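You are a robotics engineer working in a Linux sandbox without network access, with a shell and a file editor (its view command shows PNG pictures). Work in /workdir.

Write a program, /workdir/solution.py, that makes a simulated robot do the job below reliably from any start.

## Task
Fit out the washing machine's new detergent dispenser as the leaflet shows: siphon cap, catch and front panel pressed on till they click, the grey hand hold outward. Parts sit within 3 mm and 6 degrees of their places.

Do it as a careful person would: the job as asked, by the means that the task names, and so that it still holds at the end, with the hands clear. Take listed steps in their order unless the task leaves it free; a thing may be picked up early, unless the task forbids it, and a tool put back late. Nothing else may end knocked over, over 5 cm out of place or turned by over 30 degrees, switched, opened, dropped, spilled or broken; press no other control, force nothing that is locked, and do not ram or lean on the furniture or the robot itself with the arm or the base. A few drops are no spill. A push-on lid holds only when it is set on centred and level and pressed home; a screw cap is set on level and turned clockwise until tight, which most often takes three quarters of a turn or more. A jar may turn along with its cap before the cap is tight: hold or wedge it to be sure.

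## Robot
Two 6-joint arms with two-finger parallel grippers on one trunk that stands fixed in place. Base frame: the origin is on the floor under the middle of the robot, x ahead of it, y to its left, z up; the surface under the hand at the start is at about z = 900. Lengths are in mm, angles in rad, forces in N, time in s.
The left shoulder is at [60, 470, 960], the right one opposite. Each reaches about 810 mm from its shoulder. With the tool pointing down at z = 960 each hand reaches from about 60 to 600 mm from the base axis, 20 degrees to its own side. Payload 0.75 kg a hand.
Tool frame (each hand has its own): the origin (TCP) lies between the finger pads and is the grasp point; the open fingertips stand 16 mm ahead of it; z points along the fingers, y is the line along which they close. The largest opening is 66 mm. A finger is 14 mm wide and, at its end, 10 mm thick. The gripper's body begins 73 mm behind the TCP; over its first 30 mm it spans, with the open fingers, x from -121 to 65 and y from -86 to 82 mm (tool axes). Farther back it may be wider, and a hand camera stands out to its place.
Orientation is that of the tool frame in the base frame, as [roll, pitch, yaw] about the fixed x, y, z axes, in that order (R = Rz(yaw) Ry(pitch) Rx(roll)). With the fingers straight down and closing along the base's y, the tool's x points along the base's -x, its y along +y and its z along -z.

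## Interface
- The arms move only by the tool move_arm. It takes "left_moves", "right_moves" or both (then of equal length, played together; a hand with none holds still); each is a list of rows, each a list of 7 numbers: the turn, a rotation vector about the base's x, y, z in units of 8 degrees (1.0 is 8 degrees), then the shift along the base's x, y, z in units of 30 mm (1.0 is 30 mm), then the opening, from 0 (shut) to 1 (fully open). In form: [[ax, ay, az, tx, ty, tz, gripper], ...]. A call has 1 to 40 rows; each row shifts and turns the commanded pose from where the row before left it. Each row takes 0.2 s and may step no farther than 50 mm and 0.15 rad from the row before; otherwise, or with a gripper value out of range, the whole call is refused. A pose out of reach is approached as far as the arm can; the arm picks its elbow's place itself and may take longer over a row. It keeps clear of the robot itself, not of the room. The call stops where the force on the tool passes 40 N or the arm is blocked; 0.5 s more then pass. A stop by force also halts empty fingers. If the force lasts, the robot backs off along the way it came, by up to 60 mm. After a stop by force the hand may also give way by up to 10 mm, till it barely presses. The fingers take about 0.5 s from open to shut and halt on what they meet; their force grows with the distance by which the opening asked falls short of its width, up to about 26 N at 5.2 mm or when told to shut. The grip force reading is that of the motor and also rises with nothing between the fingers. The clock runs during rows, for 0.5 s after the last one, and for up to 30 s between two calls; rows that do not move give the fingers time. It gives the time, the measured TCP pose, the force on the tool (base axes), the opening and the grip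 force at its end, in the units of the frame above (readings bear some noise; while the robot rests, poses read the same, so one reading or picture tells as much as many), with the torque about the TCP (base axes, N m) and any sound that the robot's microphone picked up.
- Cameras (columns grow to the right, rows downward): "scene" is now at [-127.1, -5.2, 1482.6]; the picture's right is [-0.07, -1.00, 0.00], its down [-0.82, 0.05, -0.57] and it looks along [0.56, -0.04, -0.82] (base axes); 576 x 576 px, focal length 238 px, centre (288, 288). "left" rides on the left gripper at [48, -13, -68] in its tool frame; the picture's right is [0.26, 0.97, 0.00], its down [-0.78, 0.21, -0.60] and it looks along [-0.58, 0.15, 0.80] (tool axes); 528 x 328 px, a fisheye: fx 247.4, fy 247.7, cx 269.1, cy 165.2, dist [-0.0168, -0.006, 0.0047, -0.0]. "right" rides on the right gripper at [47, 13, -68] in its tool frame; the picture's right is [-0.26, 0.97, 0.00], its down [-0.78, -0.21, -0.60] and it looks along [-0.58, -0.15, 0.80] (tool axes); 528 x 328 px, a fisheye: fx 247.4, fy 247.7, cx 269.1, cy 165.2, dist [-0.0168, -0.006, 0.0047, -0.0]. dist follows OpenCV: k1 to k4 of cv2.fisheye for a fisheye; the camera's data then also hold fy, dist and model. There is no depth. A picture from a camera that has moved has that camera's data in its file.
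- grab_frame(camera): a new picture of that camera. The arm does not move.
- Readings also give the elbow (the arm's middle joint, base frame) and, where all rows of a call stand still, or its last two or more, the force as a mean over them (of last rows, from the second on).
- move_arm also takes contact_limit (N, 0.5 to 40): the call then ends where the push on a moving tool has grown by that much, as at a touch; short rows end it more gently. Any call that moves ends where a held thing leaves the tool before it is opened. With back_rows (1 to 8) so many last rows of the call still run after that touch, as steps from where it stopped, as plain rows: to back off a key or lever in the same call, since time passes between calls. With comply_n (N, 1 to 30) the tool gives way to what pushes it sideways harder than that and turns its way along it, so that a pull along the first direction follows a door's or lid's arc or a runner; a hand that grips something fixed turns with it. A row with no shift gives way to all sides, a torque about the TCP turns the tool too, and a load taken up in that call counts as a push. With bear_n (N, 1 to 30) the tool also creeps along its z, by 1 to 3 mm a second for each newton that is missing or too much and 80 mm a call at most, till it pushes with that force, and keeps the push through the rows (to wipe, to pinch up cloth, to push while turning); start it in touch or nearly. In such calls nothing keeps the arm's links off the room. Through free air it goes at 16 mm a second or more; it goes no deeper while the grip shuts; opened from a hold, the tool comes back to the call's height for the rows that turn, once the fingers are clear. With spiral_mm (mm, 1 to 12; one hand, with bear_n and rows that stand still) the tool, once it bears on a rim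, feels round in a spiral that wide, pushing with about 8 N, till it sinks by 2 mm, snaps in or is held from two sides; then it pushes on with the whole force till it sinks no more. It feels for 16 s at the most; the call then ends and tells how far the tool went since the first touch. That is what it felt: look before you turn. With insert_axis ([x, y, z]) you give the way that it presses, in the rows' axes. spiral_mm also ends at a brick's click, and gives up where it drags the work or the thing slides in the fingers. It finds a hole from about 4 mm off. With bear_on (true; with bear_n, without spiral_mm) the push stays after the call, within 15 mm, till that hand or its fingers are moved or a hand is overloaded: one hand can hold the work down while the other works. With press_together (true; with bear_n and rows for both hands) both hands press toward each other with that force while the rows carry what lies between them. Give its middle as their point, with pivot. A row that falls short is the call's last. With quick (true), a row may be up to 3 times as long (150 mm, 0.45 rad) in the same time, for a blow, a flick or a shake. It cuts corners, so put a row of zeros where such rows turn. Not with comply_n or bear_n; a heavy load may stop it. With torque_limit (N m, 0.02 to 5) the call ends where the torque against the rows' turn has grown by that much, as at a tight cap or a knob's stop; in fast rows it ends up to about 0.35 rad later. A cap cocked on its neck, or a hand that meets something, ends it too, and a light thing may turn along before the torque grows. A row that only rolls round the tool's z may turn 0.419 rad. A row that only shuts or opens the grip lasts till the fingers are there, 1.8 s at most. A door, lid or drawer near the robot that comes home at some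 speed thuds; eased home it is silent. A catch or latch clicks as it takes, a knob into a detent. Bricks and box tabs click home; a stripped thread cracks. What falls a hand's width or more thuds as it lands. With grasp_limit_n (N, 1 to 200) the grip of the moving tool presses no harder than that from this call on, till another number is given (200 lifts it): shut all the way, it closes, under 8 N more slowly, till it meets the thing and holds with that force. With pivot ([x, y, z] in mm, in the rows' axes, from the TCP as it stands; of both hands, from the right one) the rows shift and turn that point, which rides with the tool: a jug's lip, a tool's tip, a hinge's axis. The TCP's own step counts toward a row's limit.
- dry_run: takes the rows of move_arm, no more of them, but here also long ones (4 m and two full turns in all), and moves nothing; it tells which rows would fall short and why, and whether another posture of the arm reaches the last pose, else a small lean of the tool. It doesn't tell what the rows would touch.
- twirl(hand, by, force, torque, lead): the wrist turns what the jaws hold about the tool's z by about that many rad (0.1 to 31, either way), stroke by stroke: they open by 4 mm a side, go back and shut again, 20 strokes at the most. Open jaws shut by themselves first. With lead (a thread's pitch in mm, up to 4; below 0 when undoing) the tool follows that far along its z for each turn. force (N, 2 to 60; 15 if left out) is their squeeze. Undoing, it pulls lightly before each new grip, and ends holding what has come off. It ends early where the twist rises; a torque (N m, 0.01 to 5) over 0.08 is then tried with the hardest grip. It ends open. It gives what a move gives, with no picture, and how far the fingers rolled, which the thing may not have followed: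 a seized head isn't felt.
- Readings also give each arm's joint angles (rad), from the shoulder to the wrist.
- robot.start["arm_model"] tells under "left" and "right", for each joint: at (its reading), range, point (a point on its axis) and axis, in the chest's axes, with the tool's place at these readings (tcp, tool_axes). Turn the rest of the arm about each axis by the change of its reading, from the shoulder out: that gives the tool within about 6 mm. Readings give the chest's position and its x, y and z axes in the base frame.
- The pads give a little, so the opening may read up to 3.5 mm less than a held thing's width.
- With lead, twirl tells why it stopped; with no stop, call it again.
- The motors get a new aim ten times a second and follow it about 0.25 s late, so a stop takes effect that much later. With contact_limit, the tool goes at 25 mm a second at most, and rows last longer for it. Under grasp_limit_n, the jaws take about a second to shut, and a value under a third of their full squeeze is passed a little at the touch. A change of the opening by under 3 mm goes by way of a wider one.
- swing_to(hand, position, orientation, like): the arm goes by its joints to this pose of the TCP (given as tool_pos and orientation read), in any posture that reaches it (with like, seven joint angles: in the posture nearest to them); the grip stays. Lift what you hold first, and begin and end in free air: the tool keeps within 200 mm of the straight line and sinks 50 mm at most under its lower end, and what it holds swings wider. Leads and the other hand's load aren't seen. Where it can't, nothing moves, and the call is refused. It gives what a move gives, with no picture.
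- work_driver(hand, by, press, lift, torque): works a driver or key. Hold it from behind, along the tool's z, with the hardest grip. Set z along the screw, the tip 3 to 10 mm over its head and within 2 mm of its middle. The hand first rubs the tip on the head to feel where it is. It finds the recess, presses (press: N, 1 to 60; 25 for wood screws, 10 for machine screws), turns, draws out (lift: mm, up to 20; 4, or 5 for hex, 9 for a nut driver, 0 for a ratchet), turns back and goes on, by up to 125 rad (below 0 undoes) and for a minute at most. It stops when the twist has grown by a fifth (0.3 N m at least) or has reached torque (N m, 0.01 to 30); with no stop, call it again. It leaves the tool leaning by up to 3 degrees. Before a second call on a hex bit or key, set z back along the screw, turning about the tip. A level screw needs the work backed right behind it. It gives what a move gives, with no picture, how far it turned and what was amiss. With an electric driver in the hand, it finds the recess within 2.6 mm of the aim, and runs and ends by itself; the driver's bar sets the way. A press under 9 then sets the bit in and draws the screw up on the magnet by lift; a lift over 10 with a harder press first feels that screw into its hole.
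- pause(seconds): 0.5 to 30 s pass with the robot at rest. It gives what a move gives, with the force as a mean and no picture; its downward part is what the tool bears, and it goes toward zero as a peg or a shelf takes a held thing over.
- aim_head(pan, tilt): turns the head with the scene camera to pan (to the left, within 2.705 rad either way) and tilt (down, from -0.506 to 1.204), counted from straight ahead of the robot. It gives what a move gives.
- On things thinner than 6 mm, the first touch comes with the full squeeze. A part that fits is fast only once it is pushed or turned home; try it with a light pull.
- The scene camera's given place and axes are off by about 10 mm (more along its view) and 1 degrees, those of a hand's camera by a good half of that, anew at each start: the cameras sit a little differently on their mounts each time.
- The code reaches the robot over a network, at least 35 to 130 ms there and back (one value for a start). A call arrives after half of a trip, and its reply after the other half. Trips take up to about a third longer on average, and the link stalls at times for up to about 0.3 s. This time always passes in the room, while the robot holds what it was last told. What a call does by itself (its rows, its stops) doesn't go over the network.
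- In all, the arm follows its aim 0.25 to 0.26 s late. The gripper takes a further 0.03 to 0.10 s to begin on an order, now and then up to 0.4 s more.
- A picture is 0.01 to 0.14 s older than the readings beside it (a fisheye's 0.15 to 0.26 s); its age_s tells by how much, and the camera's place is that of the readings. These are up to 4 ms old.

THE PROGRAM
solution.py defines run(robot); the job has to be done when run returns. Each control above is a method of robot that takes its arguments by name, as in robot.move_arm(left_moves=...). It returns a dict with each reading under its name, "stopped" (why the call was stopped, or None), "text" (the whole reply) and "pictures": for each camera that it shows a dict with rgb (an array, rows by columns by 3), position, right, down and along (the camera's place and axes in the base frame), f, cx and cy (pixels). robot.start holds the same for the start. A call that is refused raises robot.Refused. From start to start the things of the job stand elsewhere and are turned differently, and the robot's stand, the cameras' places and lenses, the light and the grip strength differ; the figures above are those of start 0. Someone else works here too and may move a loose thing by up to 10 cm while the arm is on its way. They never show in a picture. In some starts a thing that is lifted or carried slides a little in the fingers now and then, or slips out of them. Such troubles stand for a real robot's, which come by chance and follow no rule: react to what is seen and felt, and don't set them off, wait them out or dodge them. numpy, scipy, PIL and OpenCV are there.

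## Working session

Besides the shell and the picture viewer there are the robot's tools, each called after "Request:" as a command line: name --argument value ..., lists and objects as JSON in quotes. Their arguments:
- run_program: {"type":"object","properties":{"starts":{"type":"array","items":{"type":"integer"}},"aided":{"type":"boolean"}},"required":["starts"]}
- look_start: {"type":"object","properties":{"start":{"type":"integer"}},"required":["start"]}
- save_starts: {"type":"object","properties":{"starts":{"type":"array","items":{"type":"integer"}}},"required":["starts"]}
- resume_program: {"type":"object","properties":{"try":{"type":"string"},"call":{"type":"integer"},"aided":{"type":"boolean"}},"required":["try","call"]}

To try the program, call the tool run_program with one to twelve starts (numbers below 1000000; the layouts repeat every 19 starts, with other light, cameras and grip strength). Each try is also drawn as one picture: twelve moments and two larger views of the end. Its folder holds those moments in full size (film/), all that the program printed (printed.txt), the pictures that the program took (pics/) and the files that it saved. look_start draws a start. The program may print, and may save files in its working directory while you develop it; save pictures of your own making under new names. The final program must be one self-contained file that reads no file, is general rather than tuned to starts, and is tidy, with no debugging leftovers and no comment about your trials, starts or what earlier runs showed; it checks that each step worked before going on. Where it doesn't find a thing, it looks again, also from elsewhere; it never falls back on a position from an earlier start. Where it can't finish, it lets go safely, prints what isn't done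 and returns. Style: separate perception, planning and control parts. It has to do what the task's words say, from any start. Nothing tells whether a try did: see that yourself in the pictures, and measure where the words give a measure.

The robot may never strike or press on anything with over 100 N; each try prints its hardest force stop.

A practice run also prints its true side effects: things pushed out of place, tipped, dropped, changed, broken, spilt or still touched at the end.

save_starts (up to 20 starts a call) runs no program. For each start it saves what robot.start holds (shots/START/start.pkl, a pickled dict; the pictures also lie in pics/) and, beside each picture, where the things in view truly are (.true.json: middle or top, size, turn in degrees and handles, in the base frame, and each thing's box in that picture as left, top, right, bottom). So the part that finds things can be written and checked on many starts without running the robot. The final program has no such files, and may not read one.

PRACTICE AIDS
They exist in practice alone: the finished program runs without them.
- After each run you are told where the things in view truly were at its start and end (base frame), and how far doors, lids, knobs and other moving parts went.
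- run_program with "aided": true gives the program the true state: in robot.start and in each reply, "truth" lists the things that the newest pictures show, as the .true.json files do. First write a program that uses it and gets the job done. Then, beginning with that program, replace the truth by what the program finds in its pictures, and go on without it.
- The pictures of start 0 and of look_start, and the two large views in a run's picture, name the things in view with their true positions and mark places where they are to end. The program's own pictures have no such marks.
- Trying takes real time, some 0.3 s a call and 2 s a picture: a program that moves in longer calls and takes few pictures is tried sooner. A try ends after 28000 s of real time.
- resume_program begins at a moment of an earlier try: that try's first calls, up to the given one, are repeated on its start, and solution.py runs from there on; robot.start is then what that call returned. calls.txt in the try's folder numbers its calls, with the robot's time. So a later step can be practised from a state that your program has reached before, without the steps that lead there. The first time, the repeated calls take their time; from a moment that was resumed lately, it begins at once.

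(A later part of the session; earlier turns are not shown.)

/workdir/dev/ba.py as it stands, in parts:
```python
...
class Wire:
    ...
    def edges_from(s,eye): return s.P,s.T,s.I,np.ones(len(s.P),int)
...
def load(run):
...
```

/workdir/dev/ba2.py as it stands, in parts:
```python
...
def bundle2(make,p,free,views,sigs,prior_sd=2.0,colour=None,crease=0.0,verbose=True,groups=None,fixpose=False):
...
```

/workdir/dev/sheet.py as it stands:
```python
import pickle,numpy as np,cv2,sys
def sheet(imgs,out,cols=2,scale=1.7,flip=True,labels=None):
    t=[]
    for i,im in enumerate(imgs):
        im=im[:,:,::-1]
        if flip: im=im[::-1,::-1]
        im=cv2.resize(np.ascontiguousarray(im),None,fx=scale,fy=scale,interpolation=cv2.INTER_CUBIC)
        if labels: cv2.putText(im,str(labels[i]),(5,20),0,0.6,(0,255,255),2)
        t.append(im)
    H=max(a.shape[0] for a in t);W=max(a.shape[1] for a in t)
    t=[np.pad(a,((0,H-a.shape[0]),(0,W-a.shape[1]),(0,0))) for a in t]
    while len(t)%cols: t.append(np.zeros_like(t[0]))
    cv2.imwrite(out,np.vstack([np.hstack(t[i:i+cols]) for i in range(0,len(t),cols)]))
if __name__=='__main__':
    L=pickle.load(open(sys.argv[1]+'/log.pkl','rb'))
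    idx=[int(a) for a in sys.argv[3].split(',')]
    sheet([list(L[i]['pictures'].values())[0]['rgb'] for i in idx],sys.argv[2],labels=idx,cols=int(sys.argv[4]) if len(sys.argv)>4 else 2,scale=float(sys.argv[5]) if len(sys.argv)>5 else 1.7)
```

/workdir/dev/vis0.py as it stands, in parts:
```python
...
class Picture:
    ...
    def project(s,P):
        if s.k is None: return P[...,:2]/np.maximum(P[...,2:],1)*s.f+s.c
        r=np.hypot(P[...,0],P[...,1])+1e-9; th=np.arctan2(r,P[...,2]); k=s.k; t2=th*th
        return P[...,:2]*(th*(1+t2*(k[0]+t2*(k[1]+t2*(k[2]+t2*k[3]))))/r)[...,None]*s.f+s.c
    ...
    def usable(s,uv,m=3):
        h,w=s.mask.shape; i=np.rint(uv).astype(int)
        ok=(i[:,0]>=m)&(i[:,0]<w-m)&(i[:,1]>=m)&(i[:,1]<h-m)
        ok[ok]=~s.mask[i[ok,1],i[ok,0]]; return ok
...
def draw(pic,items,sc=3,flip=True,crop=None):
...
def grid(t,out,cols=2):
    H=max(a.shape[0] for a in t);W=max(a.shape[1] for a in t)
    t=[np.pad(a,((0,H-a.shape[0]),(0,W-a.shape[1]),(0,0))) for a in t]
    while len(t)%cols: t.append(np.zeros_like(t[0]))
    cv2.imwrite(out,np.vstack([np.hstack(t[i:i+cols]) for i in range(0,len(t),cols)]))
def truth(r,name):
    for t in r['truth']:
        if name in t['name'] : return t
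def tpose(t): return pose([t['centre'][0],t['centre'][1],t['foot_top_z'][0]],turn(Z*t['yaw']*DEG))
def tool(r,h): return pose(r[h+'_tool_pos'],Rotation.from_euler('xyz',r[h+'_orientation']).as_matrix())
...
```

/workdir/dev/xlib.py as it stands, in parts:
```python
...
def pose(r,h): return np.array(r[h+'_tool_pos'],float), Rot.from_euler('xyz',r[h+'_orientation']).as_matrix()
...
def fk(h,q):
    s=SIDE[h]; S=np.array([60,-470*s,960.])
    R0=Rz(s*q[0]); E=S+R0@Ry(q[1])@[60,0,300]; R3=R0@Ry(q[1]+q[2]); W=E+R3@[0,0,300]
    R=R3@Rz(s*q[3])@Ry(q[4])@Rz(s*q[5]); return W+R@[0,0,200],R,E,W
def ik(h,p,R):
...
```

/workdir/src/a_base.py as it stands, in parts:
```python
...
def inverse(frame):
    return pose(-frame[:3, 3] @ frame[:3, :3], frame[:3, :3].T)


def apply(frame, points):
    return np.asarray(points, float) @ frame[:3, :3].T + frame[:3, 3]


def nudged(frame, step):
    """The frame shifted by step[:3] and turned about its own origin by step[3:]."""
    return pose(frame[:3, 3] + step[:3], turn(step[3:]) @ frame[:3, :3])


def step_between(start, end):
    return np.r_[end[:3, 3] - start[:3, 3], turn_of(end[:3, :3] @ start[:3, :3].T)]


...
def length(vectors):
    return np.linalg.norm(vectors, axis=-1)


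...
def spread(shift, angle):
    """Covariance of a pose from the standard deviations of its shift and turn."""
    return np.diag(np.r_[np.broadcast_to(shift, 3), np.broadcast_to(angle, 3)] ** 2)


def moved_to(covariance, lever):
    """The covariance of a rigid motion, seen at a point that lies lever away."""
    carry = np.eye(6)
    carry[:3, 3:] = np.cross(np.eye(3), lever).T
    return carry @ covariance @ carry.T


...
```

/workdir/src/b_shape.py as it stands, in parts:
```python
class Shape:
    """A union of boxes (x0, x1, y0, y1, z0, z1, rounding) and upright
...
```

```bash
cd /workdir; cat > dev/g11.py <<'E'
from ba2 import *
import xlib
F=pickle.load(open('runs/005_start3/fric.pkl','rb')); q0=F[8][1]*0
q0=F[28][1]
for j,q,r in F:
    t=tool(r,'left'); qi=xlib.ik('left',t[:3,3],t[:3,:3])
    print(j,f'{(q-q0)[j]*1000:6.1f} {(qi-q0)[j]*1000:6.1f}',((qi-q)*1000).round(1),r['left_contact_force'],r['time_s'])
print(F[3][2]['text'])
E
time python3 dev/g11.py | awk 'NR<=92 || NR>=121'
```

```text
0    7.5   -6.3 [-13.8 -12.   10.   18.    7.9  -3.7] [-15.9, 11.3, -5.2] 52.8
0   15.0    3.4 [-11.6 -11.6   9.8  17.    7.8  -5. ] [-16.5, 11.7, -8.8] 53.6
0   22.5    8.1 [-14.4 -10.4   6.2  18.1  12.   -5.2] [-14.4, 11.2, -8.6] 54.4
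0   30.0   17.3 [-12.7  -8.9   4.   16.1  13.   -8. ] [-12.8, 9.3, -6.2] 55.2
0   25.0   17.8 [-7.2 -9.5  5.3 15.8  7.4 -9.7] [2.1, -1.4, 3.5] 56.1
0   20.0   11.7 [-8.3 -9.2  4.7 15.9  8.5 -8.7] [-8.8, 5.6, -3.7] 56.9
0   15.0    5.2 [ -9.8  -9.6   6.   15.9   7.7 -10.3] [-7.0, 4.5, -2.4] 57.6
0   10.0    0.1 [ -9.9  -8.    3.4  16.2  14.8 -11.2] [-14.2, 8.9, -8.1] 58.4
0    5.0   -4.8 [ -9.8  -8.3   3.4  16.2  15.  -11.2] [-11.6, 8.0, -4.3] 59.3
0    0.0  -11.5 [-11.5  -8.3   3.1  18.8   8.2 -10.9] [0.8, -1.1, 2.8] 60.1
0   -5.0  -17.4 [-12.4  -8.6   3.6  19.8   8.  -12.7] [1.3, -1.8, 3.1] 60.9
0  -10.0  -22.4 [-12.4  -8.    3.7  20.   12.3 -14.6] [-13.0, 8.3, -7.4] 61.7
0  -15.0  -24.4 [ -9.4  -8.1   2.8  20.1  13.2 -13.6] [-6.7, 4.7, -1.5] 62.6
0  -20.0  -29.8 [ -9.8  -8.4   4.   20.   10.4 -13.1] [-2.8, 1.6, 0.5] 63.4
0  -25.0  -35.0 [-10.   -9.3   4.7  19.8   8.6 -13.3] [-3.9, 1.8, 0.5] 64.2
0  -30.0  -39.2 [ -9.2  -7.7   3.6  18.8   8.2 -12.6] [-8.3, 3.6, -2.7] 65.0
0  -25.0  -39.6 [-14.6  -8.9   5.6  19.7   5.1  -8.9] [4.1, -1.2, 5.4] 65.9
0  -20.0  -38.0 [-18.   -8.9   5.7  19.7   5.1 -11.3] [-1.1, 1.5, 1.0] 66.7
0  -15.0  -33.0 [-18.   -7.7   4.5  19.9   7.1 -11.3] [-7.5, 5.9, -3.0] 67.5
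0  -10.0  -25.8 [-15.8  -8.6   5.2  19.7   5.3 -11.2] [-0.1, 1.6, 2.4] 68.3
0   -5.0  -20.7 [-15.7  -7.8   4.   19.    9.7 -10. ] [-7.5, 5.8, -3.4] 69.2
0    0.0  -13.4 [-13.4  -8.1   5.2  20.    8.8 -11.7] [-5.3, 3.4, -1.4] 69.9
0    5.0   -8.8 [-13.8  -8.1   6.8  18.9   5.2  -8.2] [10.2, -5.9, 7.5] 70.8
0   10.0   -4.2 [-14.2  -6.9   5.6  18.8   4.2  -6.6] [7.5, -4.6, 6.2] 71.6
0   15.0   -1.6 [-16.6  -7.2   6.4  19.9   4.6  -8. ] [-3.4, 3.3, -0.8] 72.5
0   20.0    5.1 [-14.9  -7.1   6.6  18.1   8.4  -6.2] [-11.8, 8.7, -6.0] 73.2
0   25.0   13.2 [-11.8  -5.7   4.5  18.1   9.1  -7.2] [-5.5, 4.0, -2.9] 74.0
0   30.0   18.9 [-11.1  -6.6   5.2  18.1   9.3  -6.4] [-4.7, 2.6, -0.3] 74.8
0    0.0   -6.6 [-6.6 -4.7  2.7 16.1 10.1 -6. ] [-7.3, 4.6, -1.1] 75.7
0    0.0   -7.3 [-7.3 -4.9  2.9 16.   8.1 -6.8] [-6.9, 4.0, -0.6] 79.3
1   10.0   -4.6 [ -8.2 -14.6   3.5  16.    7.2  -5.7] [-5.5, 2.5, 1.8] 80.0
1   20.0    8.0 [-10.  -12.    4.6  16.7   5.4  -7.5] [-7.3, 5.1, 0.3] 80.8
1   30.0   15.4 [-10.2 -14.6   4.1  17.2   7.5  -7.6] [-3.1, 2.4, 1.8] 81.6
1   40.0   23.2 [ -9.7 -16.8   6.2  16.7   5.6  -7.2] [-4.7, 3.6, 1.8] 82.4
1   33.3   23.3 [ -9.8 -10.    6.4  16.8   7.3  -7.3] [-10.5, 6.2, -4.4] 83.3
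1   26.7   23.9 [-10.3  -2.8   5.3  19.9   9.7  -7.6] [-3.9, 2.1, -1.5] 84.0
1   20.0   24.5 [-11.4   4.5   4.   20.   10.4  -6.7] [6.1, -3.1, 2.8] 84.8
1   13.3   24.1 [-11.5  10.8   3.7  20.1  13.1  -6.7] [-3.8, 2.7, -6.1] 85.6
1    6.7   25.1 [-11.2  18.5   1.7  18.   12.2  -6.5] [3.5, -2.7, -1.4] 86.5
1    0.0   24.6 [-11.2  24.6   1.8  17.8   9.6  -7.6] [11.8, -7.6, 0.5] 87.3
1   -6.7   24.1 [-11.3  30.7   1.7  18.   13.3  -6.7] [1.2, -0.6, -8.5] 88.1
1  -13.3   14.2 [-11.6  27.5   2.4  19.2  10.4  -7.9] [5.6, -3.9, -3.7] 88.9
1  -20.0    1.6 [-11.3  21.6   1.3  18.3   8.   -7.7] [15.5, -10.4, 4.1] 89.8
1  -26.7    1.1 [-11.6  27.7   0.5  18.4  11.3  -6.9] [-2.8, 1.5, -10.1] 90.6
1  -33.3   -7.3 [-11.8  26.   -4.4  19.5   9.6  -8. ] [16.0, -10.6, 5.6] 91.4
1  -40.0   -8.4 [-11.8  31.6  -4.7  19.4   9.   -8.1] [8.2, -4.5, -2.3] 92.2
1  -33.3   -8.7 [-11.7  24.6  -5.3  19.4   9.8  -8. ] [11.2, -5.3, 1.0] 93.1
1  -26.7  -11.1 [-11.9  15.6  -2.7  19.6  12.6  -8.1] [0.2, 1.2, -5.5] 93.9
1  -20.0  -11.3 [-11.8   8.7  -2.7  19.5  11.8  -8. ] [5.5, -3.1, 1.8] 94.7
1  -13.3  -10.6 [-12.6   2.7  -3.4  19.4   9.9  -8.9] [0.3, 0.3, -0.2] 95.5
1   -6.7  -11.8 [-12.4  -5.1  -0.9  19.2   4.6  -7.8] [8.0, -5.6, 7.8] 96.3
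1    0.0   -8.2 [-11.6  -8.2  -0.1  17.8  10.2  -7. ] [-11.4, 8.5, -5.4] 97.1
1    6.7   -7.3 [-11.7 -14.   -0.4  17.7   8.7  -7.1] [-0.6, 1.4, 5.5] 98.0
1   13.3    2.8 [-11.2 -10.5  -0.5  18.2   7.6  -7.6] [-6.6, 4.5, 0.1] 98.8
1   20.0   12.0 [-12.4  -8.   -3.1  18.8  11.   -7.7] [-9.7, 5.7, -2.6] 99.6
1   26.7   13.3 [-11.8 -13.4  -1.8  18.7   6.4  -7.2] [0.3, 0.2, 4.8] 100.5
1   33.3   18.4 [-11.8 -14.9  -1.   17.1   6.6  -7.3] [1.4, -0.9, 6.1] 101.3
1   40.0   25.0 [-11.9 -15.   -1.   17.4   6.   -8.3] [0.0, -0.6, 5.8] 102.1
1    0.0   20.1 [-11.8  20.1   1.5  19.3   7.3  -8.1] [17.2, -11.1, 3.1] 103.0
1    0.0   18.1 [-11.6  18.1   3.   19.3   7.8  -7.9] [15.1, -8.5, 1.9] 106.5
2   12.5   15.0 [-12.1  16.7   2.5  19.9   7.2  -8.5] [20.4, -12.5, 6.5] 107.3
2   25.0   29.4 [-11.4  15.4   4.4  18.6   5.2  -7.9] [20.0, -12.9, 5.2] 108.1
2   37.5   42.4 [-11.6  16.2   4.9  19.5   5.4  -7.1] [20.8, -12.5, 5.2] 108.9
2   50.0   56.5 [-11.8  13.8   6.5  20.    3.7  -8.4] [17.6, -12.7, 5.0] 109.7
2   41.7   50.8 [-12.1  14.2   9.2  20.2  13.   -8.5] [-3.8, 1.9, -6.0] 110.5
2   33.3   52.0 [-11.7  12.5  18.7  19.9   7.4  -8.2] [-5.0, 2.9, -7.7] 111.3
2   25.0   34.6 [-12.2  13.    9.6  18.    8.4  -7.6] [-8.0, 4.5, -8.2] 112.1
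2   16.7   29.7 [-11.9  12.8  13.   16.6   8.6  -8.4] [-5.5, 4.5, -7.9] 112.9
2    8.3   19.9 [-11.7  13.4  11.6  20.2  10.6  -8. ] [-7.2, 2.7, -7.9] 113.8
2    0.0   11.3 [-12.1  12.1  11.3  21.5   8.4  -8.3] [-8.2, 6.0, -9.4] 114.5
2   -8.3    1.8 [-12.6  13.   10.2  21.    9.   -8.9] [-7.7, 5.3, -8.3] 115.4
2  -16.7   -1.3 [-11.6  11.7  15.3  20.7   7.4  -7.9] [-5.2, 4.0, -8.4] 116.2
2  -25.0  -12.1 [-11.2  12.1  12.9  19.2   8.8  -7.5] [-8.1, 4.6, -9.4] 117.1
2  -33.3  -16.5 [-12.1  11.5  16.8  20.8   7.7  -7.3] [-6.9, 4.3, -8.3] 117.8
2  -41.7  -27.0 [-12.1  11.4  14.6  20.2   7.4  -7.4] [-7.2, 4.7, -8.1] 118.6
2  -50.0  -38.6 [-11.5  12.5  11.4  19.6   8.9  -7.8] [-8.1, 5.5, -10.0] 119.4
2  -41.7  -37.7 [-11.8  11.3   3.9  19.3   4.2  -7.2] [2.1, -1.4, -2.7] 120.5
2  -33.3  -28.5 [-11.3  10.9   4.8  19.6  -0.6  -7.8] [17.4, -10.9, 7.5] 121.3
2  -25.0  -28.7 [-11.8  10.8  -3.7  20.    7.7  -7.1] [10.2, -5.4, 3.7] 122.1
2  -16.7  -20.3 [-11.6  10.3  -3.6  19.4   6.8  -6.9] [14.9, -9.7, 7.6] 122.8
2   -8.3  -15.8 [-11.7  11.1  -7.5  19.8   7.6  -8. ] [14.2, -8.5, 7.7] 123.7
2    0.0   -6.2 [-10.9   9.8  -6.2  18.3   7.3  -7.3] [14.3, -8.6, 6.7] 124.5
2    8.3    8.4 [-11.5   8.8   0.1  19.    5.6  -7.9] [13.3, -7.5, 5.1] 125.4
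2   16.7   15.9 [-10.9   8.9  -0.8  17.5   7.3  -7.3] [14.6, -9.1, 6.7] 126.2
2   25.0   20.1 [-11.2   9.7  -4.9  17.9   7.2  -6.7] [13.0, -8.7, 4.9] 127.0
2   33.3   33.6 [-11.7   8.9   0.3  18.5   5.5  -7.1] [14.8, -10.3, 7.0] 127.8
2   41.7   38.6 [-10.7   9.   -3.1  16.8   5.5  -7.3] [11.2, -6.7, 4.5] 128.7
2   50.0   43.9 [-11.4   9.4  -6.1  17.2   6.8  -7.9] [9.1, -6.5, 3.7] 129.5
2    0.0    9.8 [-10.4   8.4   9.8  17.2   6.8  -5.9] [-10.8, 7.9, -8.5] 130.3
2    0.0    4.0 [-9.3  8.2  4.  16.8  7.8 -6.7] [-5.1, 3.8, -4.7] 133.9
3   15.0   26.8 [-9.9  8.3  3.3 11.8  7.8 -7. ] [-3.6, 3.4, -3.5] 134.7
3   30.0   44.7 [-10.4   8.    3.2  14.7   5.2  -6.9] [4.0, -2.5, 2.2] 135.5
4   15.0   19.8 [-11.5   6.2   0.9  19.2   4.8  -7.6] [-0.8, 0.3, -2.3] 161.9
4   30.0   26.2 [-12.3   4.7   4.   19.7  -3.8  -7.3] [10.6, -7.9, 4.8] 162.7
4   45.0   47.8 [-12.3   5.    3.3  19.    2.8  -7. ] [1.3, -0.9, -0.6] 163.5
4   60.0   63.2 [-12.3   5.8   1.9  19.8   3.2  -7.7] [8.3, -5.7, 2.7] 164.3
4   50.0   65.7 [-12.1   4.3   4.   19.   15.7  -7.5] [-6.4, 4.5, -4.6] 165.2
4   40.0   57.2 [-10.2   4.5   2.3  19.5  17.2  -6.7] [-0.9, 1.3, -0.9] 165.9
4   30.0   48.3 [-11.5   5.    1.8  17.9  18.3  -8.3] [-6.9, 4.8, -4.6] 166.7
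4   20.0   38.0 [-11.    5.2   0.8  18.2  18.   -8.8] [-2.6, 1.3, -1.9] 167.5
4   10.0   24.1 [-12.3   4.9   0.9  19.4  14.1  -7.4] [2.9, -2.7, 1.3] 168.4
4    0.0   14.8 [-11.9   5.7  -0.5  16.8  14.8  -7.3] [1.4, 0.0, -0.1] 169.2
4  -10.0   -5.0 [-11.3   3.6   3.3  17.7   5.   -6.9] [10.8, -7.2, 6.2] 170.0
4  -20.0   -5.5 [-12.    4.6   1.7  19.7  14.5  -7.6] [-1.0, 0.4, 0.1] 170.8
4  -30.0  -21.5 [-12.1   4.3   2.   19.7   8.5  -7.9] [8.2, -4.9, 3.4] 171.7
4  -40.0  -23.4 [-11.9   3.8   2.4  19.6  16.6  -7.8] [-7.3, 5.1, -6.3] 172.5
4  -50.0  -39.8 [-10.7   4.1   1.6  18.6  10.2  -7.9] [10.3, -8.0, 6.2] 173.3
4  -60.0  -45.1 [-11.1   4.2   1.6  20.3  14.9  -7.5] [2.9, -2.2, 2.4] 174.1
4  -50.0  -47.5 [-11.3   4.2   2.   20.2   2.5  -7.8] [8.5, -4.3, 2.5] 174.9
4  -40.0  -33.0 [-10.4   5.4   0.5  19.    7.   -7.5] [1.5, -1.5, -0.7] 175.7
4  -30.0  -24.3 [-11.2   4.7   1.3  19.5   5.7  -8.1] [0.8, 0.9, -1.4] 176.5
4  -20.0  -17.4 [-10.9   3.7   2.5  19.    2.6  -6.7] [4.5, -1.9, 0.4] 177.2
4  -10.0   -5.6 [-11.3   2.6   4.8  19.7   4.4  -6.9] [-3.5, 2.7, -3.9] 178.1
4    0.0    0.0 [-10.3   3.7   6.2  18.2   0.   -5.8] [10.6, -6.5, 3.5] 179.0
4   10.0    9.3 [-11.4   2.5   8.1  18.8  -0.7  -7.8] [3.5, -1.2, -0.6] 179.9
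4   20.0   22.7 [-11.2   2.9   8.4  17.7   2.7  -7.4] [-1.0, 0.0, -3.0] 180.7
4   30.0   30.4 [-10.8   4.    5.6  18.    0.4  -6.8] [4.4, -1.7, -1.0] 181.5
4   40.0   44.7 [-12.    2.2   8.2  18.9   4.7  -7.7] [-5.9, 3.2, -5.9] 182.3
4   50.0   48.3 [-11.8   2.9   6.8  18.1  -1.7  -7.6] [6.1, -4.0, 2.5] 183.1
4   60.0   60.1 [-11.2   3.2   5.8  17.7   0.1  -7.8] [5.9, -4.0, 1.3] 183.9
4    0.0   15.6 [-11.9   2.7   6.5  21.1  15.6  -8. ] [-6.3, 4.5, -4.2] 184.8
4    0.0   11.7 [-11.7   2.7   5.5  19.8  11.7  -7.9] [-0.6, -0.8, -1.3] 188.3
5   20.0    2.4 [-12.3   2.1   6.   20.9   9.5 -17.6] [-2.6, 1.1, -1.0] 189.1
5   40.0   27.2 [-12.5   3.    4.6  20.    6.6 -12.8] [5.0, -4.0, 3.6] 189.9
5   60.0   43.1 [-11.4   3.    4.5  15.3   6.9 -16.9] [6.3, -3.2, 2.8] 190.7
5   80.0   65.6 [-12.    3.5   4.2  19.3   3.9 -14.4] [6.4, -4.0, 3.3] 191.5
5   66.7   61.9 [-10.8   3.    2.9  18.2  12.9  -4.8] [-7.1, 4.8, -4.7] 192.3
5   53.3   45.5 [-11.2   2.5   3.4  19.4   9.   -7.9] [3.1, -2.3, 0.5] 193.1
5   40.0   37.7 [-11.9   2.6   2.9  19.    6.6  -2.3] [10.8, -8.1, 5.3] 193.9
5   26.7   21.6 [-12.1   1.9   3.9  21.8   6.3  -5. ] [-4.2, 2.3, -3.2] 194.7
5   13.3   10.6 [-10.9   2.6   2.6  16.6   7.6  -2.7] [2.0, -0.3, -0.3] 195.6
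5    0.0   -5.9 [-11.6   1.9   3.6  20.4   7.3  -5.9] [-2.4, 1.5, -3.9] 196.3
5  -13.3  -20.9 [-10.7   3.    2.7  21.3   8.4  -7.6] [-4.4, 1.4, -4.3] 197.2
5  -26.7  -26.9 [-10.6   2.3   3.3  18.1   7.7  -0.3] [0.2, 0.5, -0.5] 198.1
5  -40.0  -46.8 [-10.6   3.7   0.6  20.   13.3  -6.8] [-3.2, 1.1, -0.9] 199.2
5  -53.3  -56.2 [-11.9   2.1   1.9  18.8  11.7  -2.8] [-7.0, 4.2, -4.6] 200.0
5  -66.7  -72.4 [-12.2   2.6  -0.   19.5  15.6  -5.7] [-15.6, 8.5, -9.5] 200.7
5  -80.0  -86.1 [-11.8   1.8   0.8  18.4   9.8  -6.1] [3.3, -1.5, 1.7] 201.5
5  -66.7  -81.0 [-11.8   2.    0.8  18.4  13.4 -14.4] [-14.8, 10.4, -9.0] 202.4
5  -53.3  -67.8 [-12.5   1.1   2.1  19.6   6.8 -14.5] [4.7, -2.3, 3.4] 203.2
5  -40.0  -51.9 [-12.6   2.1   0.7  19.8  10.9 -11.9] [-6.4, 4.5, -5.1] 203.9
5  -26.7  -40.5 [-13.3   2.2   0.2  21.   11.1 -13.8] [-6.1, 3.2, -2.8] 204.7
5  -13.3  -26.2 [-13.9   2.2  -0.5  18.2  11.6 -12.9] [1.1, 0.0, 1.2] 205.6
5    0.0  -18.5 [-12.3   2.2  -0.5  20.3  11.3 -18.5] [-2.4, 2.2, -3.0] 206.4
5   13.3   -2.7 [-12.6   3.1  -2.5  20.7  16.1 -16. ] [-7.8, 4.4, -4.1] 207.3
5   26.7   13.8 [-11.9   2.   -1.2  18.7  11.7 -12.8] [-9.4, 6.7, -6.1] 208.1
5   40.0   28.6 [-12.1   2.1  -1.7  18.9  11.8 -11.4] [-10.1, 6.7, -5.0] 209.0
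5   53.3   41.7 [-12.1   3.1  -3.6  19.2  14.5 -11.7] [-9.7, 7.1, -5.6] 209.8
5   66.7   56.6 [-12.1   3.7  -4.3  18.6   7.3 -10.1] [-0.6, 1.6, -0.7] 210.7
5   80.0   63.5 [-12.2   3.8  -4.6  18.9   9.5 -16.5] [-3.6, 3.1, -2.5] 211.5
5    0.0   -6.5 [-12.2   3.5  -4.2  18.2  10.6  -6.5] [-5.3, 3.7, -3.5] 212.3
5    0.0   -7.3 [-12.    3.   -4.1  18.2  10.   -7.3] [-5.1, 2.7, -3.1] 215.9
time_s: 55.2
left_tool_pos: [430.4, 208.1, 1032.9]
left_orientation: [-3.126, -0.009, 2.592]
left_contact_force: [-12.8, 9.3, -6.2]
left_torque: [0.01, 0.2, 0.0]
left_opening: 65.8
left_gripper_force: 0.0
left_joint angles: [0.607, 0.337, 0.0, 1.204, 0.017, 1.609, 0.059]
left_elbow: [185.9, 381.3, 1224.0]
right_tool_pos: [298.5, -263.5, 1116.2]
right_orientation: [3.122, 0.005, -2.44]
right_contact_force: [-4.3, -5.1, -3.7]
right_torque: [0.13, 0.0, 0.04]
right_opening: 66.0
right_gripper_force: 0.1
right_joint angles: [0.7, -0.134, 0.0, 1.536, 0.021, 1.735, 0.002]
right_elbow: [73.5, -458.8, 1266.9]
left joints allow a turn about the tool's z of: [2.967, -2.967]
chest position: [-0.0, 0.2, 960.1]
chest axes: [[1.0, 0.0, 0.0], [0.0, 1.0, 0.0], [0.0, 0.0, 1.0]]
head pan, tilt: [-0.026, 0.857]
real	0m1.265s
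user	0m1.104s
sys	0m0.147s
```

```bash
cd /workdir; cat > dev/g12.py <<'E'
from ba2 import *
import xlib
F=pickle.load(open('runs/005_start3/fric.pkl','rb'))
def FK(q): p,R,_,_=xlib.fk('left',q); return pose(p,R)
E=[];T=[]
for j,q,r in F:
    t=tool(r,'left'); qi=xlib.ik('left',t[:3,3],t[:3,:3]); J=np.array([step_between(FK(qi),FK(qi+1e-5*e))/1e-5 for e in np.eye(6)]).T; J[:3]/=1000
    E.append(qi-q); T.append(J.T@np.r_[r['left_contact_force'],r['left_torque']])
E=np.array(E);T=np.array(T)
for j in range(6):
    a,b=np.polyfit(E[:,j],T[:,j],1); print(j,'k',a.round(1),'zero at',(-b/a*1000).round(1),'res',np.std(T[:,j]-a*E[:,j]).round(2),'sd',T[:,j].std().round(2),'range',np.percentile(T[:,j],[3,97]), np.corrcoef(E[:,j],T[:,j])[0,1].round(2))
E
time python3 dev/g12.py; python3 dev/sheet.py runs/004_start6 view/b.png 32,33,34,35,36,37 2 1.6; python3 - <<'E'
import pickle,cv2,numpy as np
t=[]
for s in (0,7,9,13,15,17):
    d=pickle.load(open(f'/workdir/shots/{s}/start.pkl','rb')); t.append(cv2.resize(d['pictures']['scene']['rgb'][60:420,:,::-1],None,fx=1.6,fy=1.6,interpolation=cv2.INTER_CUBIC))
cv2.imwrite('/workdir/view/a.png',np.vstack([np.hstack(t[i:i+2]) for i in (0,2,4)]))
E
```

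```text
0 k 45.3 zero at -10.5 res 0.28 sd 0.28 range [-0.53  0.44] 0.24
1 k 44.5 zero at -4.1 res 1.42 sd 1.48 range [-2.24  3.4 ] 0.28
2 k 265.0 zero at 2.6 res 2.82 sd 3.03 range [-5.58  5.19] 0.37
3 k 13.9 zero at 20.1 res 0.14 sd 0.14 range [-0.3   0.22] 0.21
4 k 244.3 zero at 8.7 res 1.64 sd 1.87 range [-3.73  3.11] 0.48
5 k 4.9 zero at -8.5 res 0.03 sd 0.03 range [-0.06  0.06] 0.38
real	0m1.595s
user	0m1.641s
sys	0m0.082s
```

View /workdir/view/a.png

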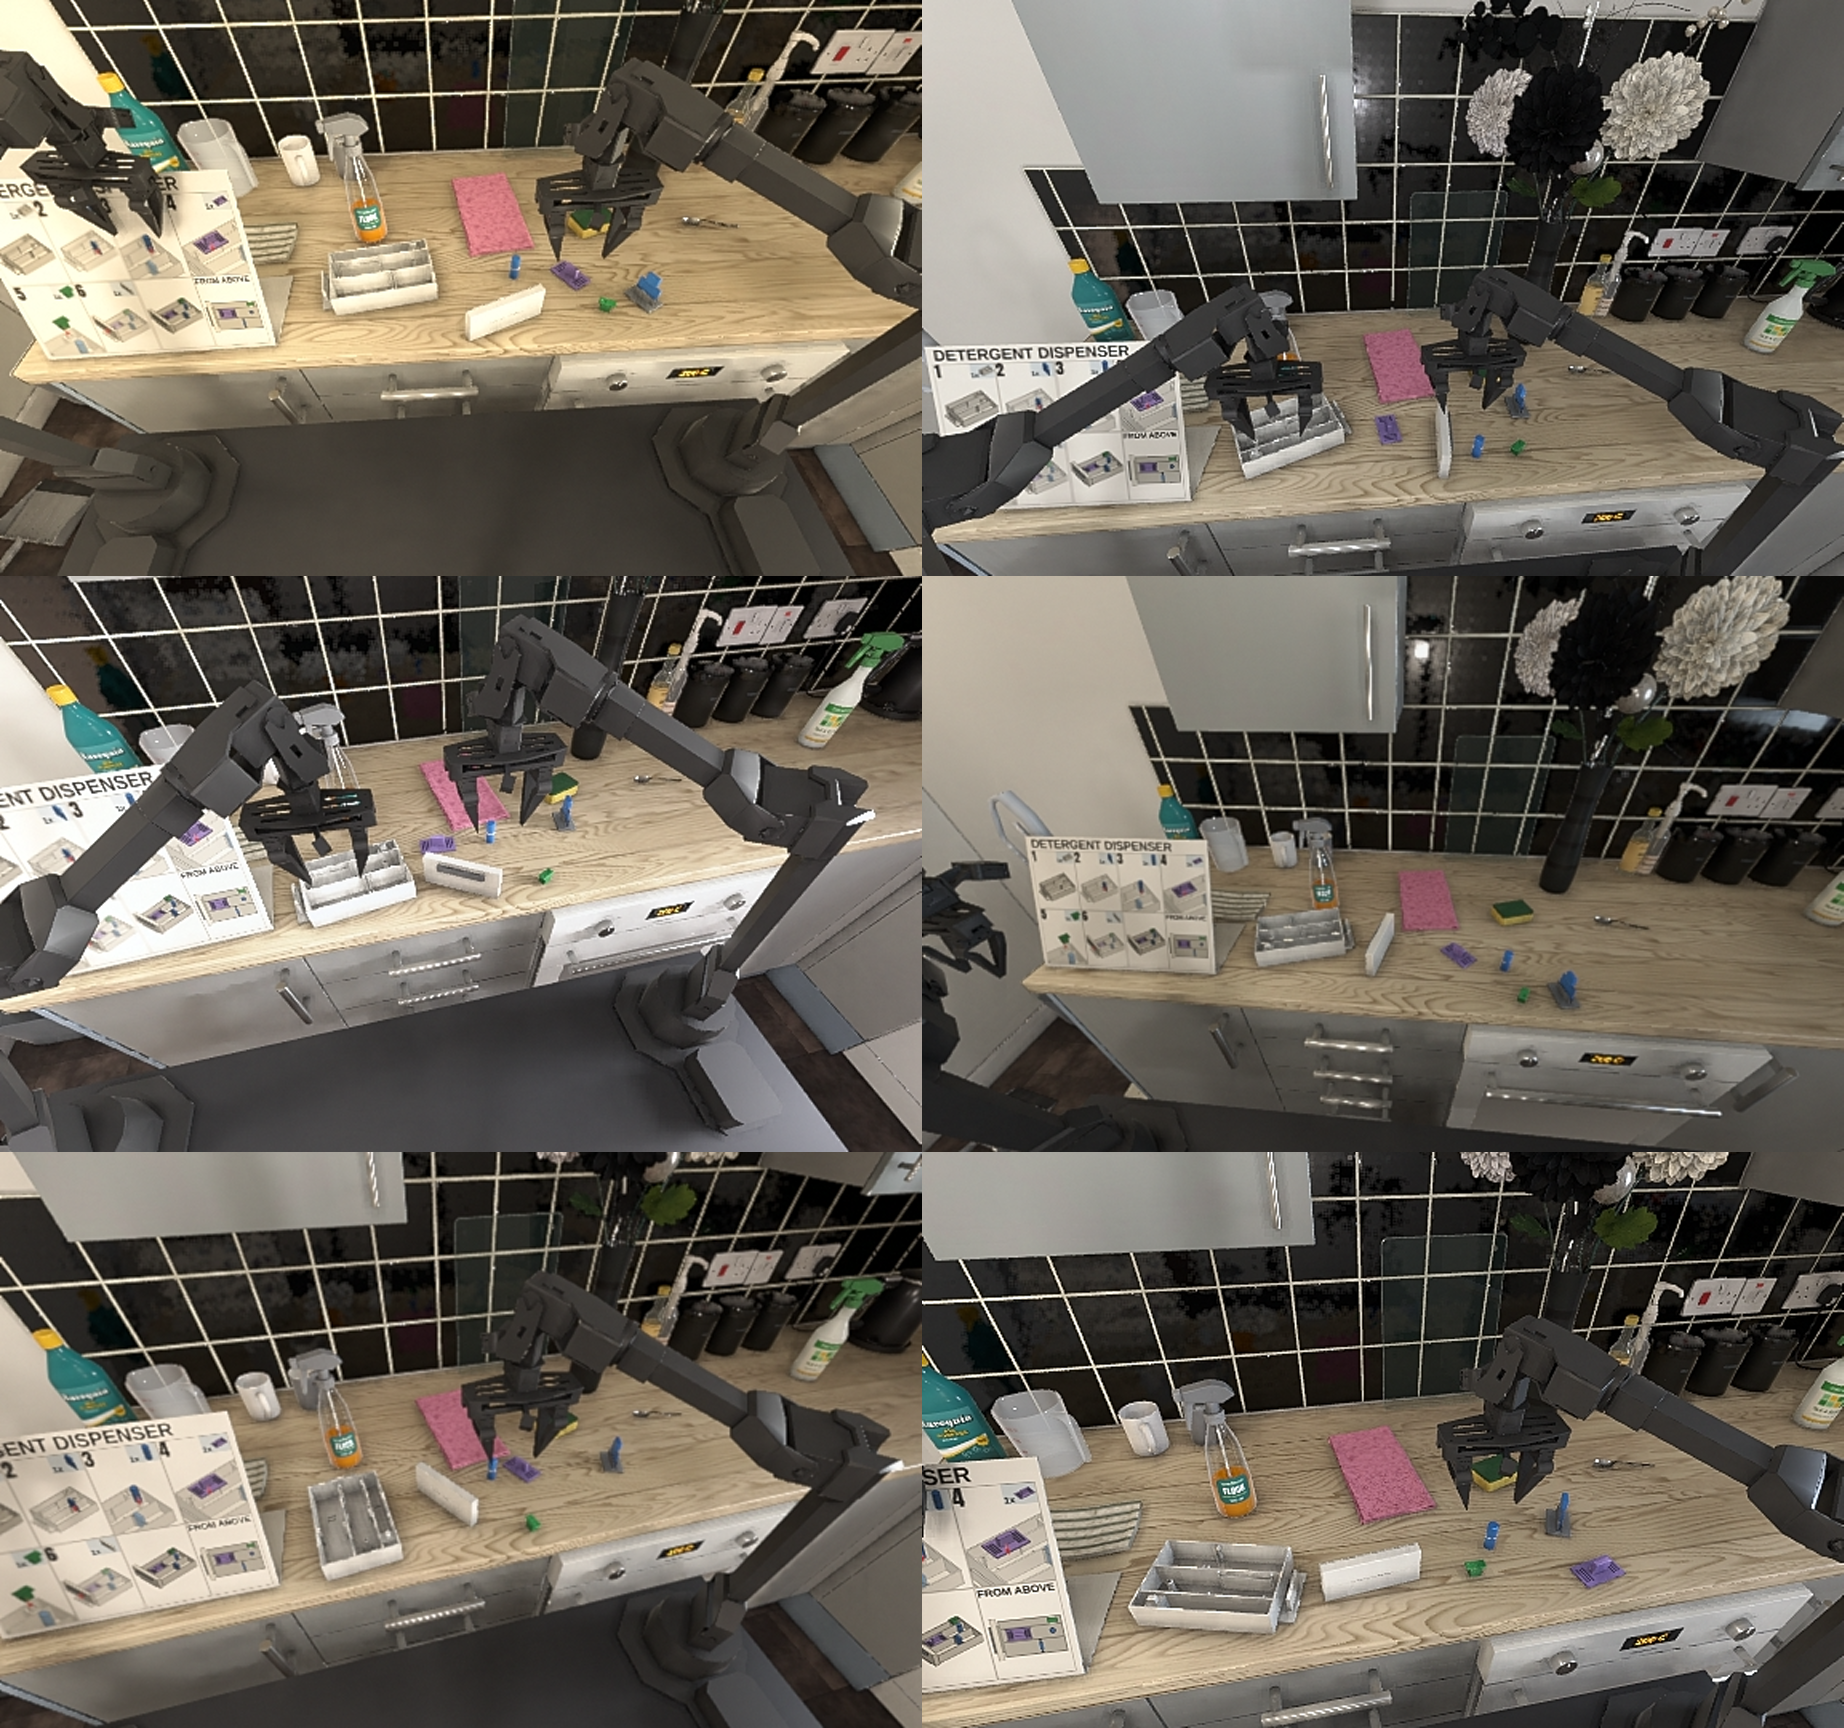

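View /workdir/view/b.png

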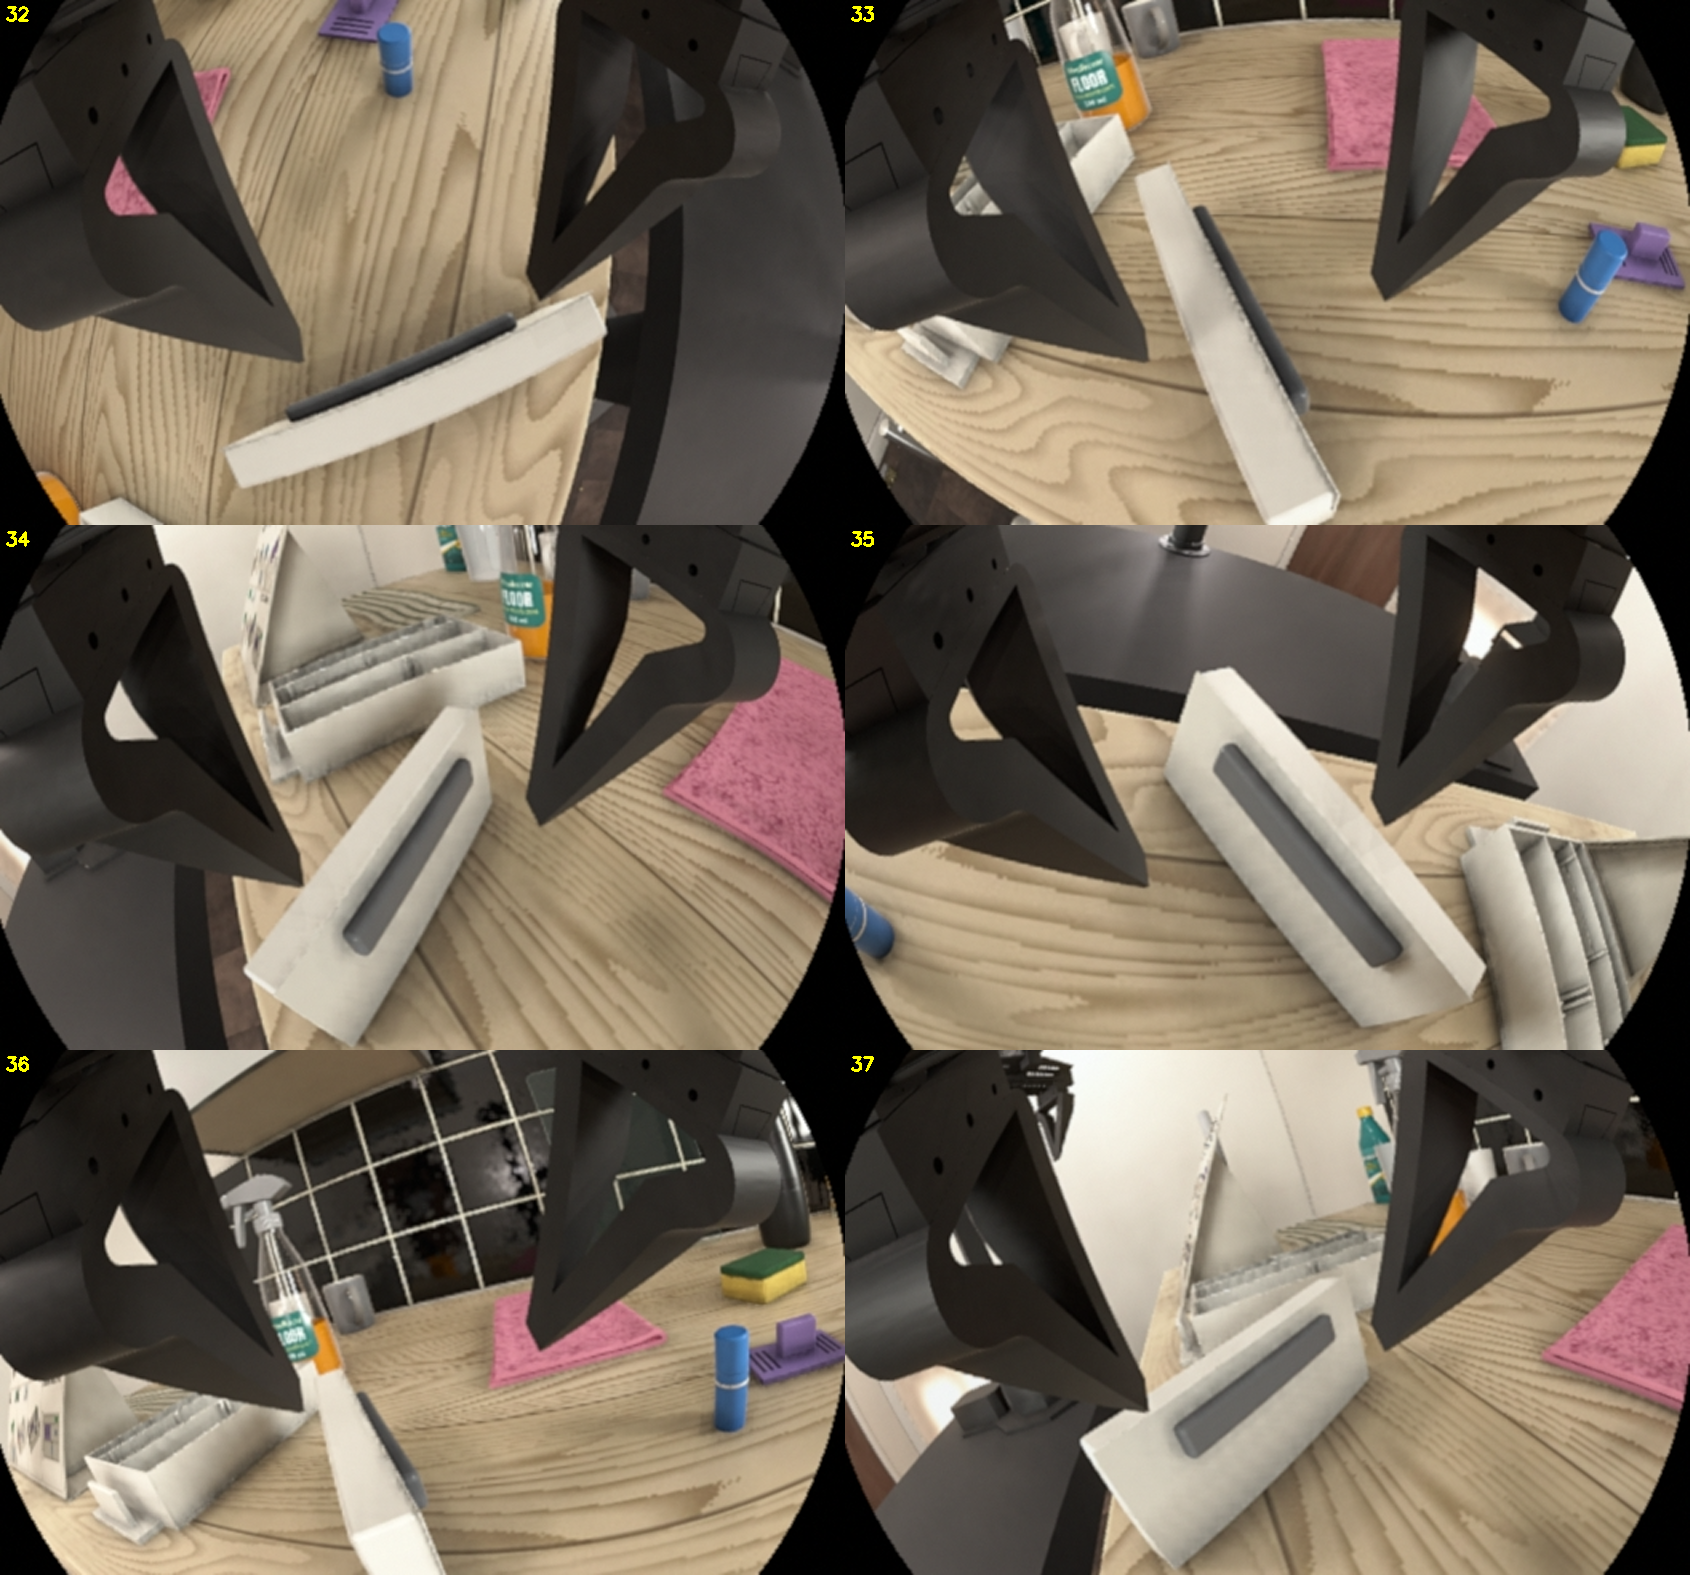

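```bash
cd /workdir; cat > dev/parts.py <<'E'
from ba2 import *
G=lambda p:type('P',(),p)
def flap(p,s=1.5):
    g=G(p); return Shape([(-g.t,g.t,-g.w,g.w,0,g.h,0.3),(-g.a,g.a,-g.b,g.b,g.h0,g.H,g.r)],spacing=s)
def stand(p,s=1.5):
    g=G(p); return Shape([(-22,22,-35,35,0,g.sh,.5),(g.s0,g.s1,-g.sw,g.sw,1,22,.3),(-g.s1,-g.s0,-g.sw,g.sw,1,22,.3)],spacing=s)
def flapstand(p,s=1.5):
    g=G(p); return Shape([(-g.t,g.t,-g.w,g.w,5,6+g.h,0.3),(-g.a,g.a,-g.b,g.b,6+g.h0,6+g.H,g.r),(-22,22,-35,35,0,g.sh,.5),(g.s0,g.s1,-g.sw,g.sw,1,22,.3),(-g.s1,-g.s0,-g.sw,g.sw,1,22,.3)],spacing=s)
def catch(p,s=1.5):
    g=G(p); return Shape([(-g.a,g.a,-g.b,g.b,0,g.h+1,.3),(-g.A,g.A,-g.B,g.B,g.h,g.H,g.r)],spacing=s)
def cover(p,s=1.5):
    g=G(p); return Shape([(-g.A,g.A,-g.B,g.B,0,g.h,g.r0),(-g.a,g.a,-g.b,g.b,1,g.H,g.r)],spacing=s)
def cap(p,s=1.5):
    g=G(p); return Shape([],[(0,0,g.R,0,g.H,g.r)],spacing=s)
def panel(p,s=2):
    g=G(p); return Shape([(g.x0,g.x1,-g.W,g.W,0,g.H,g.r0),(g.bx,g.x0+1,-g.bw,g.bw,g.z0,g.z1,g.r)],spacing=s)
PP=dict(flap=(flapstand,dict(t=2,w=26,h=38,a=5,b=16,h0=37,H=60,r=2,sh=6,s0=2.6,s1=6,sw=26),'liquid flap',(-.7,0,.7)),
 catch=(catch,dict(a=9,b=7,h=17,A=17,B=8.5,H=22,r=1),'catch',(-.5,.5,-.2)),
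 cover=(cover,dict(A=40,B=23,h=4,r0=.7,a=15,b=6,H=28,r=2),'cover',(-.3,-.7,.3)),
 cap=(cap,dict(R=9.5,H=52,r=1.2),'siphon',(-.7,0,.7)),
 panel=(panel,dict(x0=-3,x1=13,W=80,H=68,r0=.7,bx=-13,bw=50,z0=42,z1=56,r=2.5),'panel',(0,0,1)))
E
cat > dev/g13.py <<'E'
from parts import *
L=load('004_start6')[21:]; rng=np.random.default_rng(0); t=[]
for k,(make,p,name,col) in PP.items():
    p={a:v+rng.uniform(-.01,.01) for a,v in p.items()}; S=make(p); views=[]; col=np.array(col)
    for r in L:
        tr=truth(r,name) or truth(L[0],name)
        if tr is None: continue
        pic=r['pic']; W=tpose(tr); W[2,3]=900; T0=inverse(pic.camera)@W; cov=moved_to(spread((6,6,8),2*DEG),T0[:3,3])+spread(1,.5*DEG)
        if length(T0[:3,3])>290 or T0[2,3]<30: continue
        P=S.edges_from(inverse(T0)[:3,3])[0]
        if pic.usable(pic.project(apply(T0,P))).mean()<0.6: continue
        best=max((fit(pic,S,T0,cov,(8,6,4,2.5,1.5,1),colour=col,start=nudged(T0,rng.multivariate_normal(np.zeros(6),cov))) for _ in range(20)),key=lambda a:a[1]*len(a[2]['P']))
        print(k,r['tag'],length(T0[:3,3]).round(),round(best[1],2))
        if best[1]>0.4: views.append([pic,best[0],T0,cov,0])
    fixed=dict(flap=('w','H'),catch=('A',),cover=('A',),cap=('H',),panel=('W',))[k]
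    p,Q=bundle2(make,p,[a for a in p if a not in fixed],views,(3,2,1.5,1,.8,.8),colour=col,crease=.2,verbose=False); print(np.round(Q,2))
    S=make(p,1); c=[]
    for v in sorted(views,key=lambda v:length(v[1][:3,3]))[:5]:
        u=v[0].project(apply(v[1],[0,0,p['H']/2])); rad={'panel':120,'flap':75,'catch':45,'cover':50,'cap':45}[k]
        c.append(cv2.resize(draw(v[0],[(S,v[1],(0,0,255))],370/2/rad,crop=(*u,rad)),(370,370)))
    t+=c+[c[0]*0]*(5-len(c))
grid(t,'view/a.png',5)
E
time python3 dev/g13.py
```

```text
004_start6 left [ 48.41 -16.2  -66.91] 0.8989926153195944
004_start6 right [ 47.63  14.99 -76.25] 0.7790660306129599
flap blue liquid flap 30 85 165.0 0.51
flap blue liquid flap 30 55 156.0 0.3
flap blue liquid flap 30 30 145.0 0.28
flap green release catch 30 85 167.0 0.28
flap green release catch 30 55 163.0 0.29
flap green release catch -20 50 194.0 0.29
flap green release catch -70 60 194.0 0.3
flap green release catch 30 30 167.0 0.43
t=1.38(0.14), h=39.64(0.57), a=5.27(0.16), b=16.78(0.44), h0=38.60(0.83), r=3.32(0.98), sh=4.41(0.38), s0=4.82(0.26), s1=2.01(0.28), sw=25.86(0.77)
[0.51 0.56]
catch blue liquid flap 30 85 189.0 0.51
catch green release catch 30 85 136.0 0.4
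catch green release catch 30 55 125.0 0.38
catch green release catch -20 50 129.0 0.35
catch green release catch 80 50 132.0 0.3
catch green release catch 130 60 128.0 0.48
catch green release catch -70 60 132.0 0.5
catch green release catch 30 30 128.0 0.42
catch green release catch 90 30 129.0 0.32
a=9.92(0.28), b=6.93(0.36), h=17.51(0.78), B=7.60(0.13), H=22.95(0.60), r=3.96(1.23)
[0.53 0.55 0.6  0.62]
cover green release catch 30 85 194.0 0.36
cover green release catch 30 55 220.0 0.39
cover green release catch 130 60 172.0 0.33
cover green release catch 30 30 241.0 0.55
cover green release catch 90 30 212.0 0.42
B=24.28(0.58), h=4.66(0.85), r0=0.91(1.54), a=16.14(0.76), b=5.38(0.66), H=27.38(0.66), r=2.88(1.75)
[0.71 0.55]
cap green release catch 30 85 212.0 0.72
cap green release catch -20 50 211.0 0.76
cap green release catch 80 50 250.0 0.68
cap green release catch 30 30 257.0 0.72
cap dispenser front panel 30 85 264.0 0.67
cap dispenser front panel 30 55 234.0 0.66
cap dispenser front panel 30 30 233.0 0.74
R=8.98(0.12), r=2.56(0.62)
[0.82 0.8  0.82 0.85 0.75 0.73 0.8 ]
panel dispenser front panel 30 85 197.0 0.46
panel dispenser front panel 30 55 175.0 0.51
panel dispenser front panel 80 50 192.0 0.46
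panel dispenser front panel 130 60 175.0 0.46
panel dispenser front panel 30 30 193.0 0.53
panel dispenser front panel 90 30 193.0 0.47
x0=-3.63(1.07), x1=14.52(1.07), H=66.87(0.61), r0=0.85(0.72), bx=-10.87(1.07), bw=49.46(0.66), z0=43.47(0.79), z1=59.36(0.79), r=2.63(1.22)
[0.67 0.65 0.7  0.67 0.61 0.67]
real	0m54.600s
user	0m58.021s
sys	0m1.141s
```

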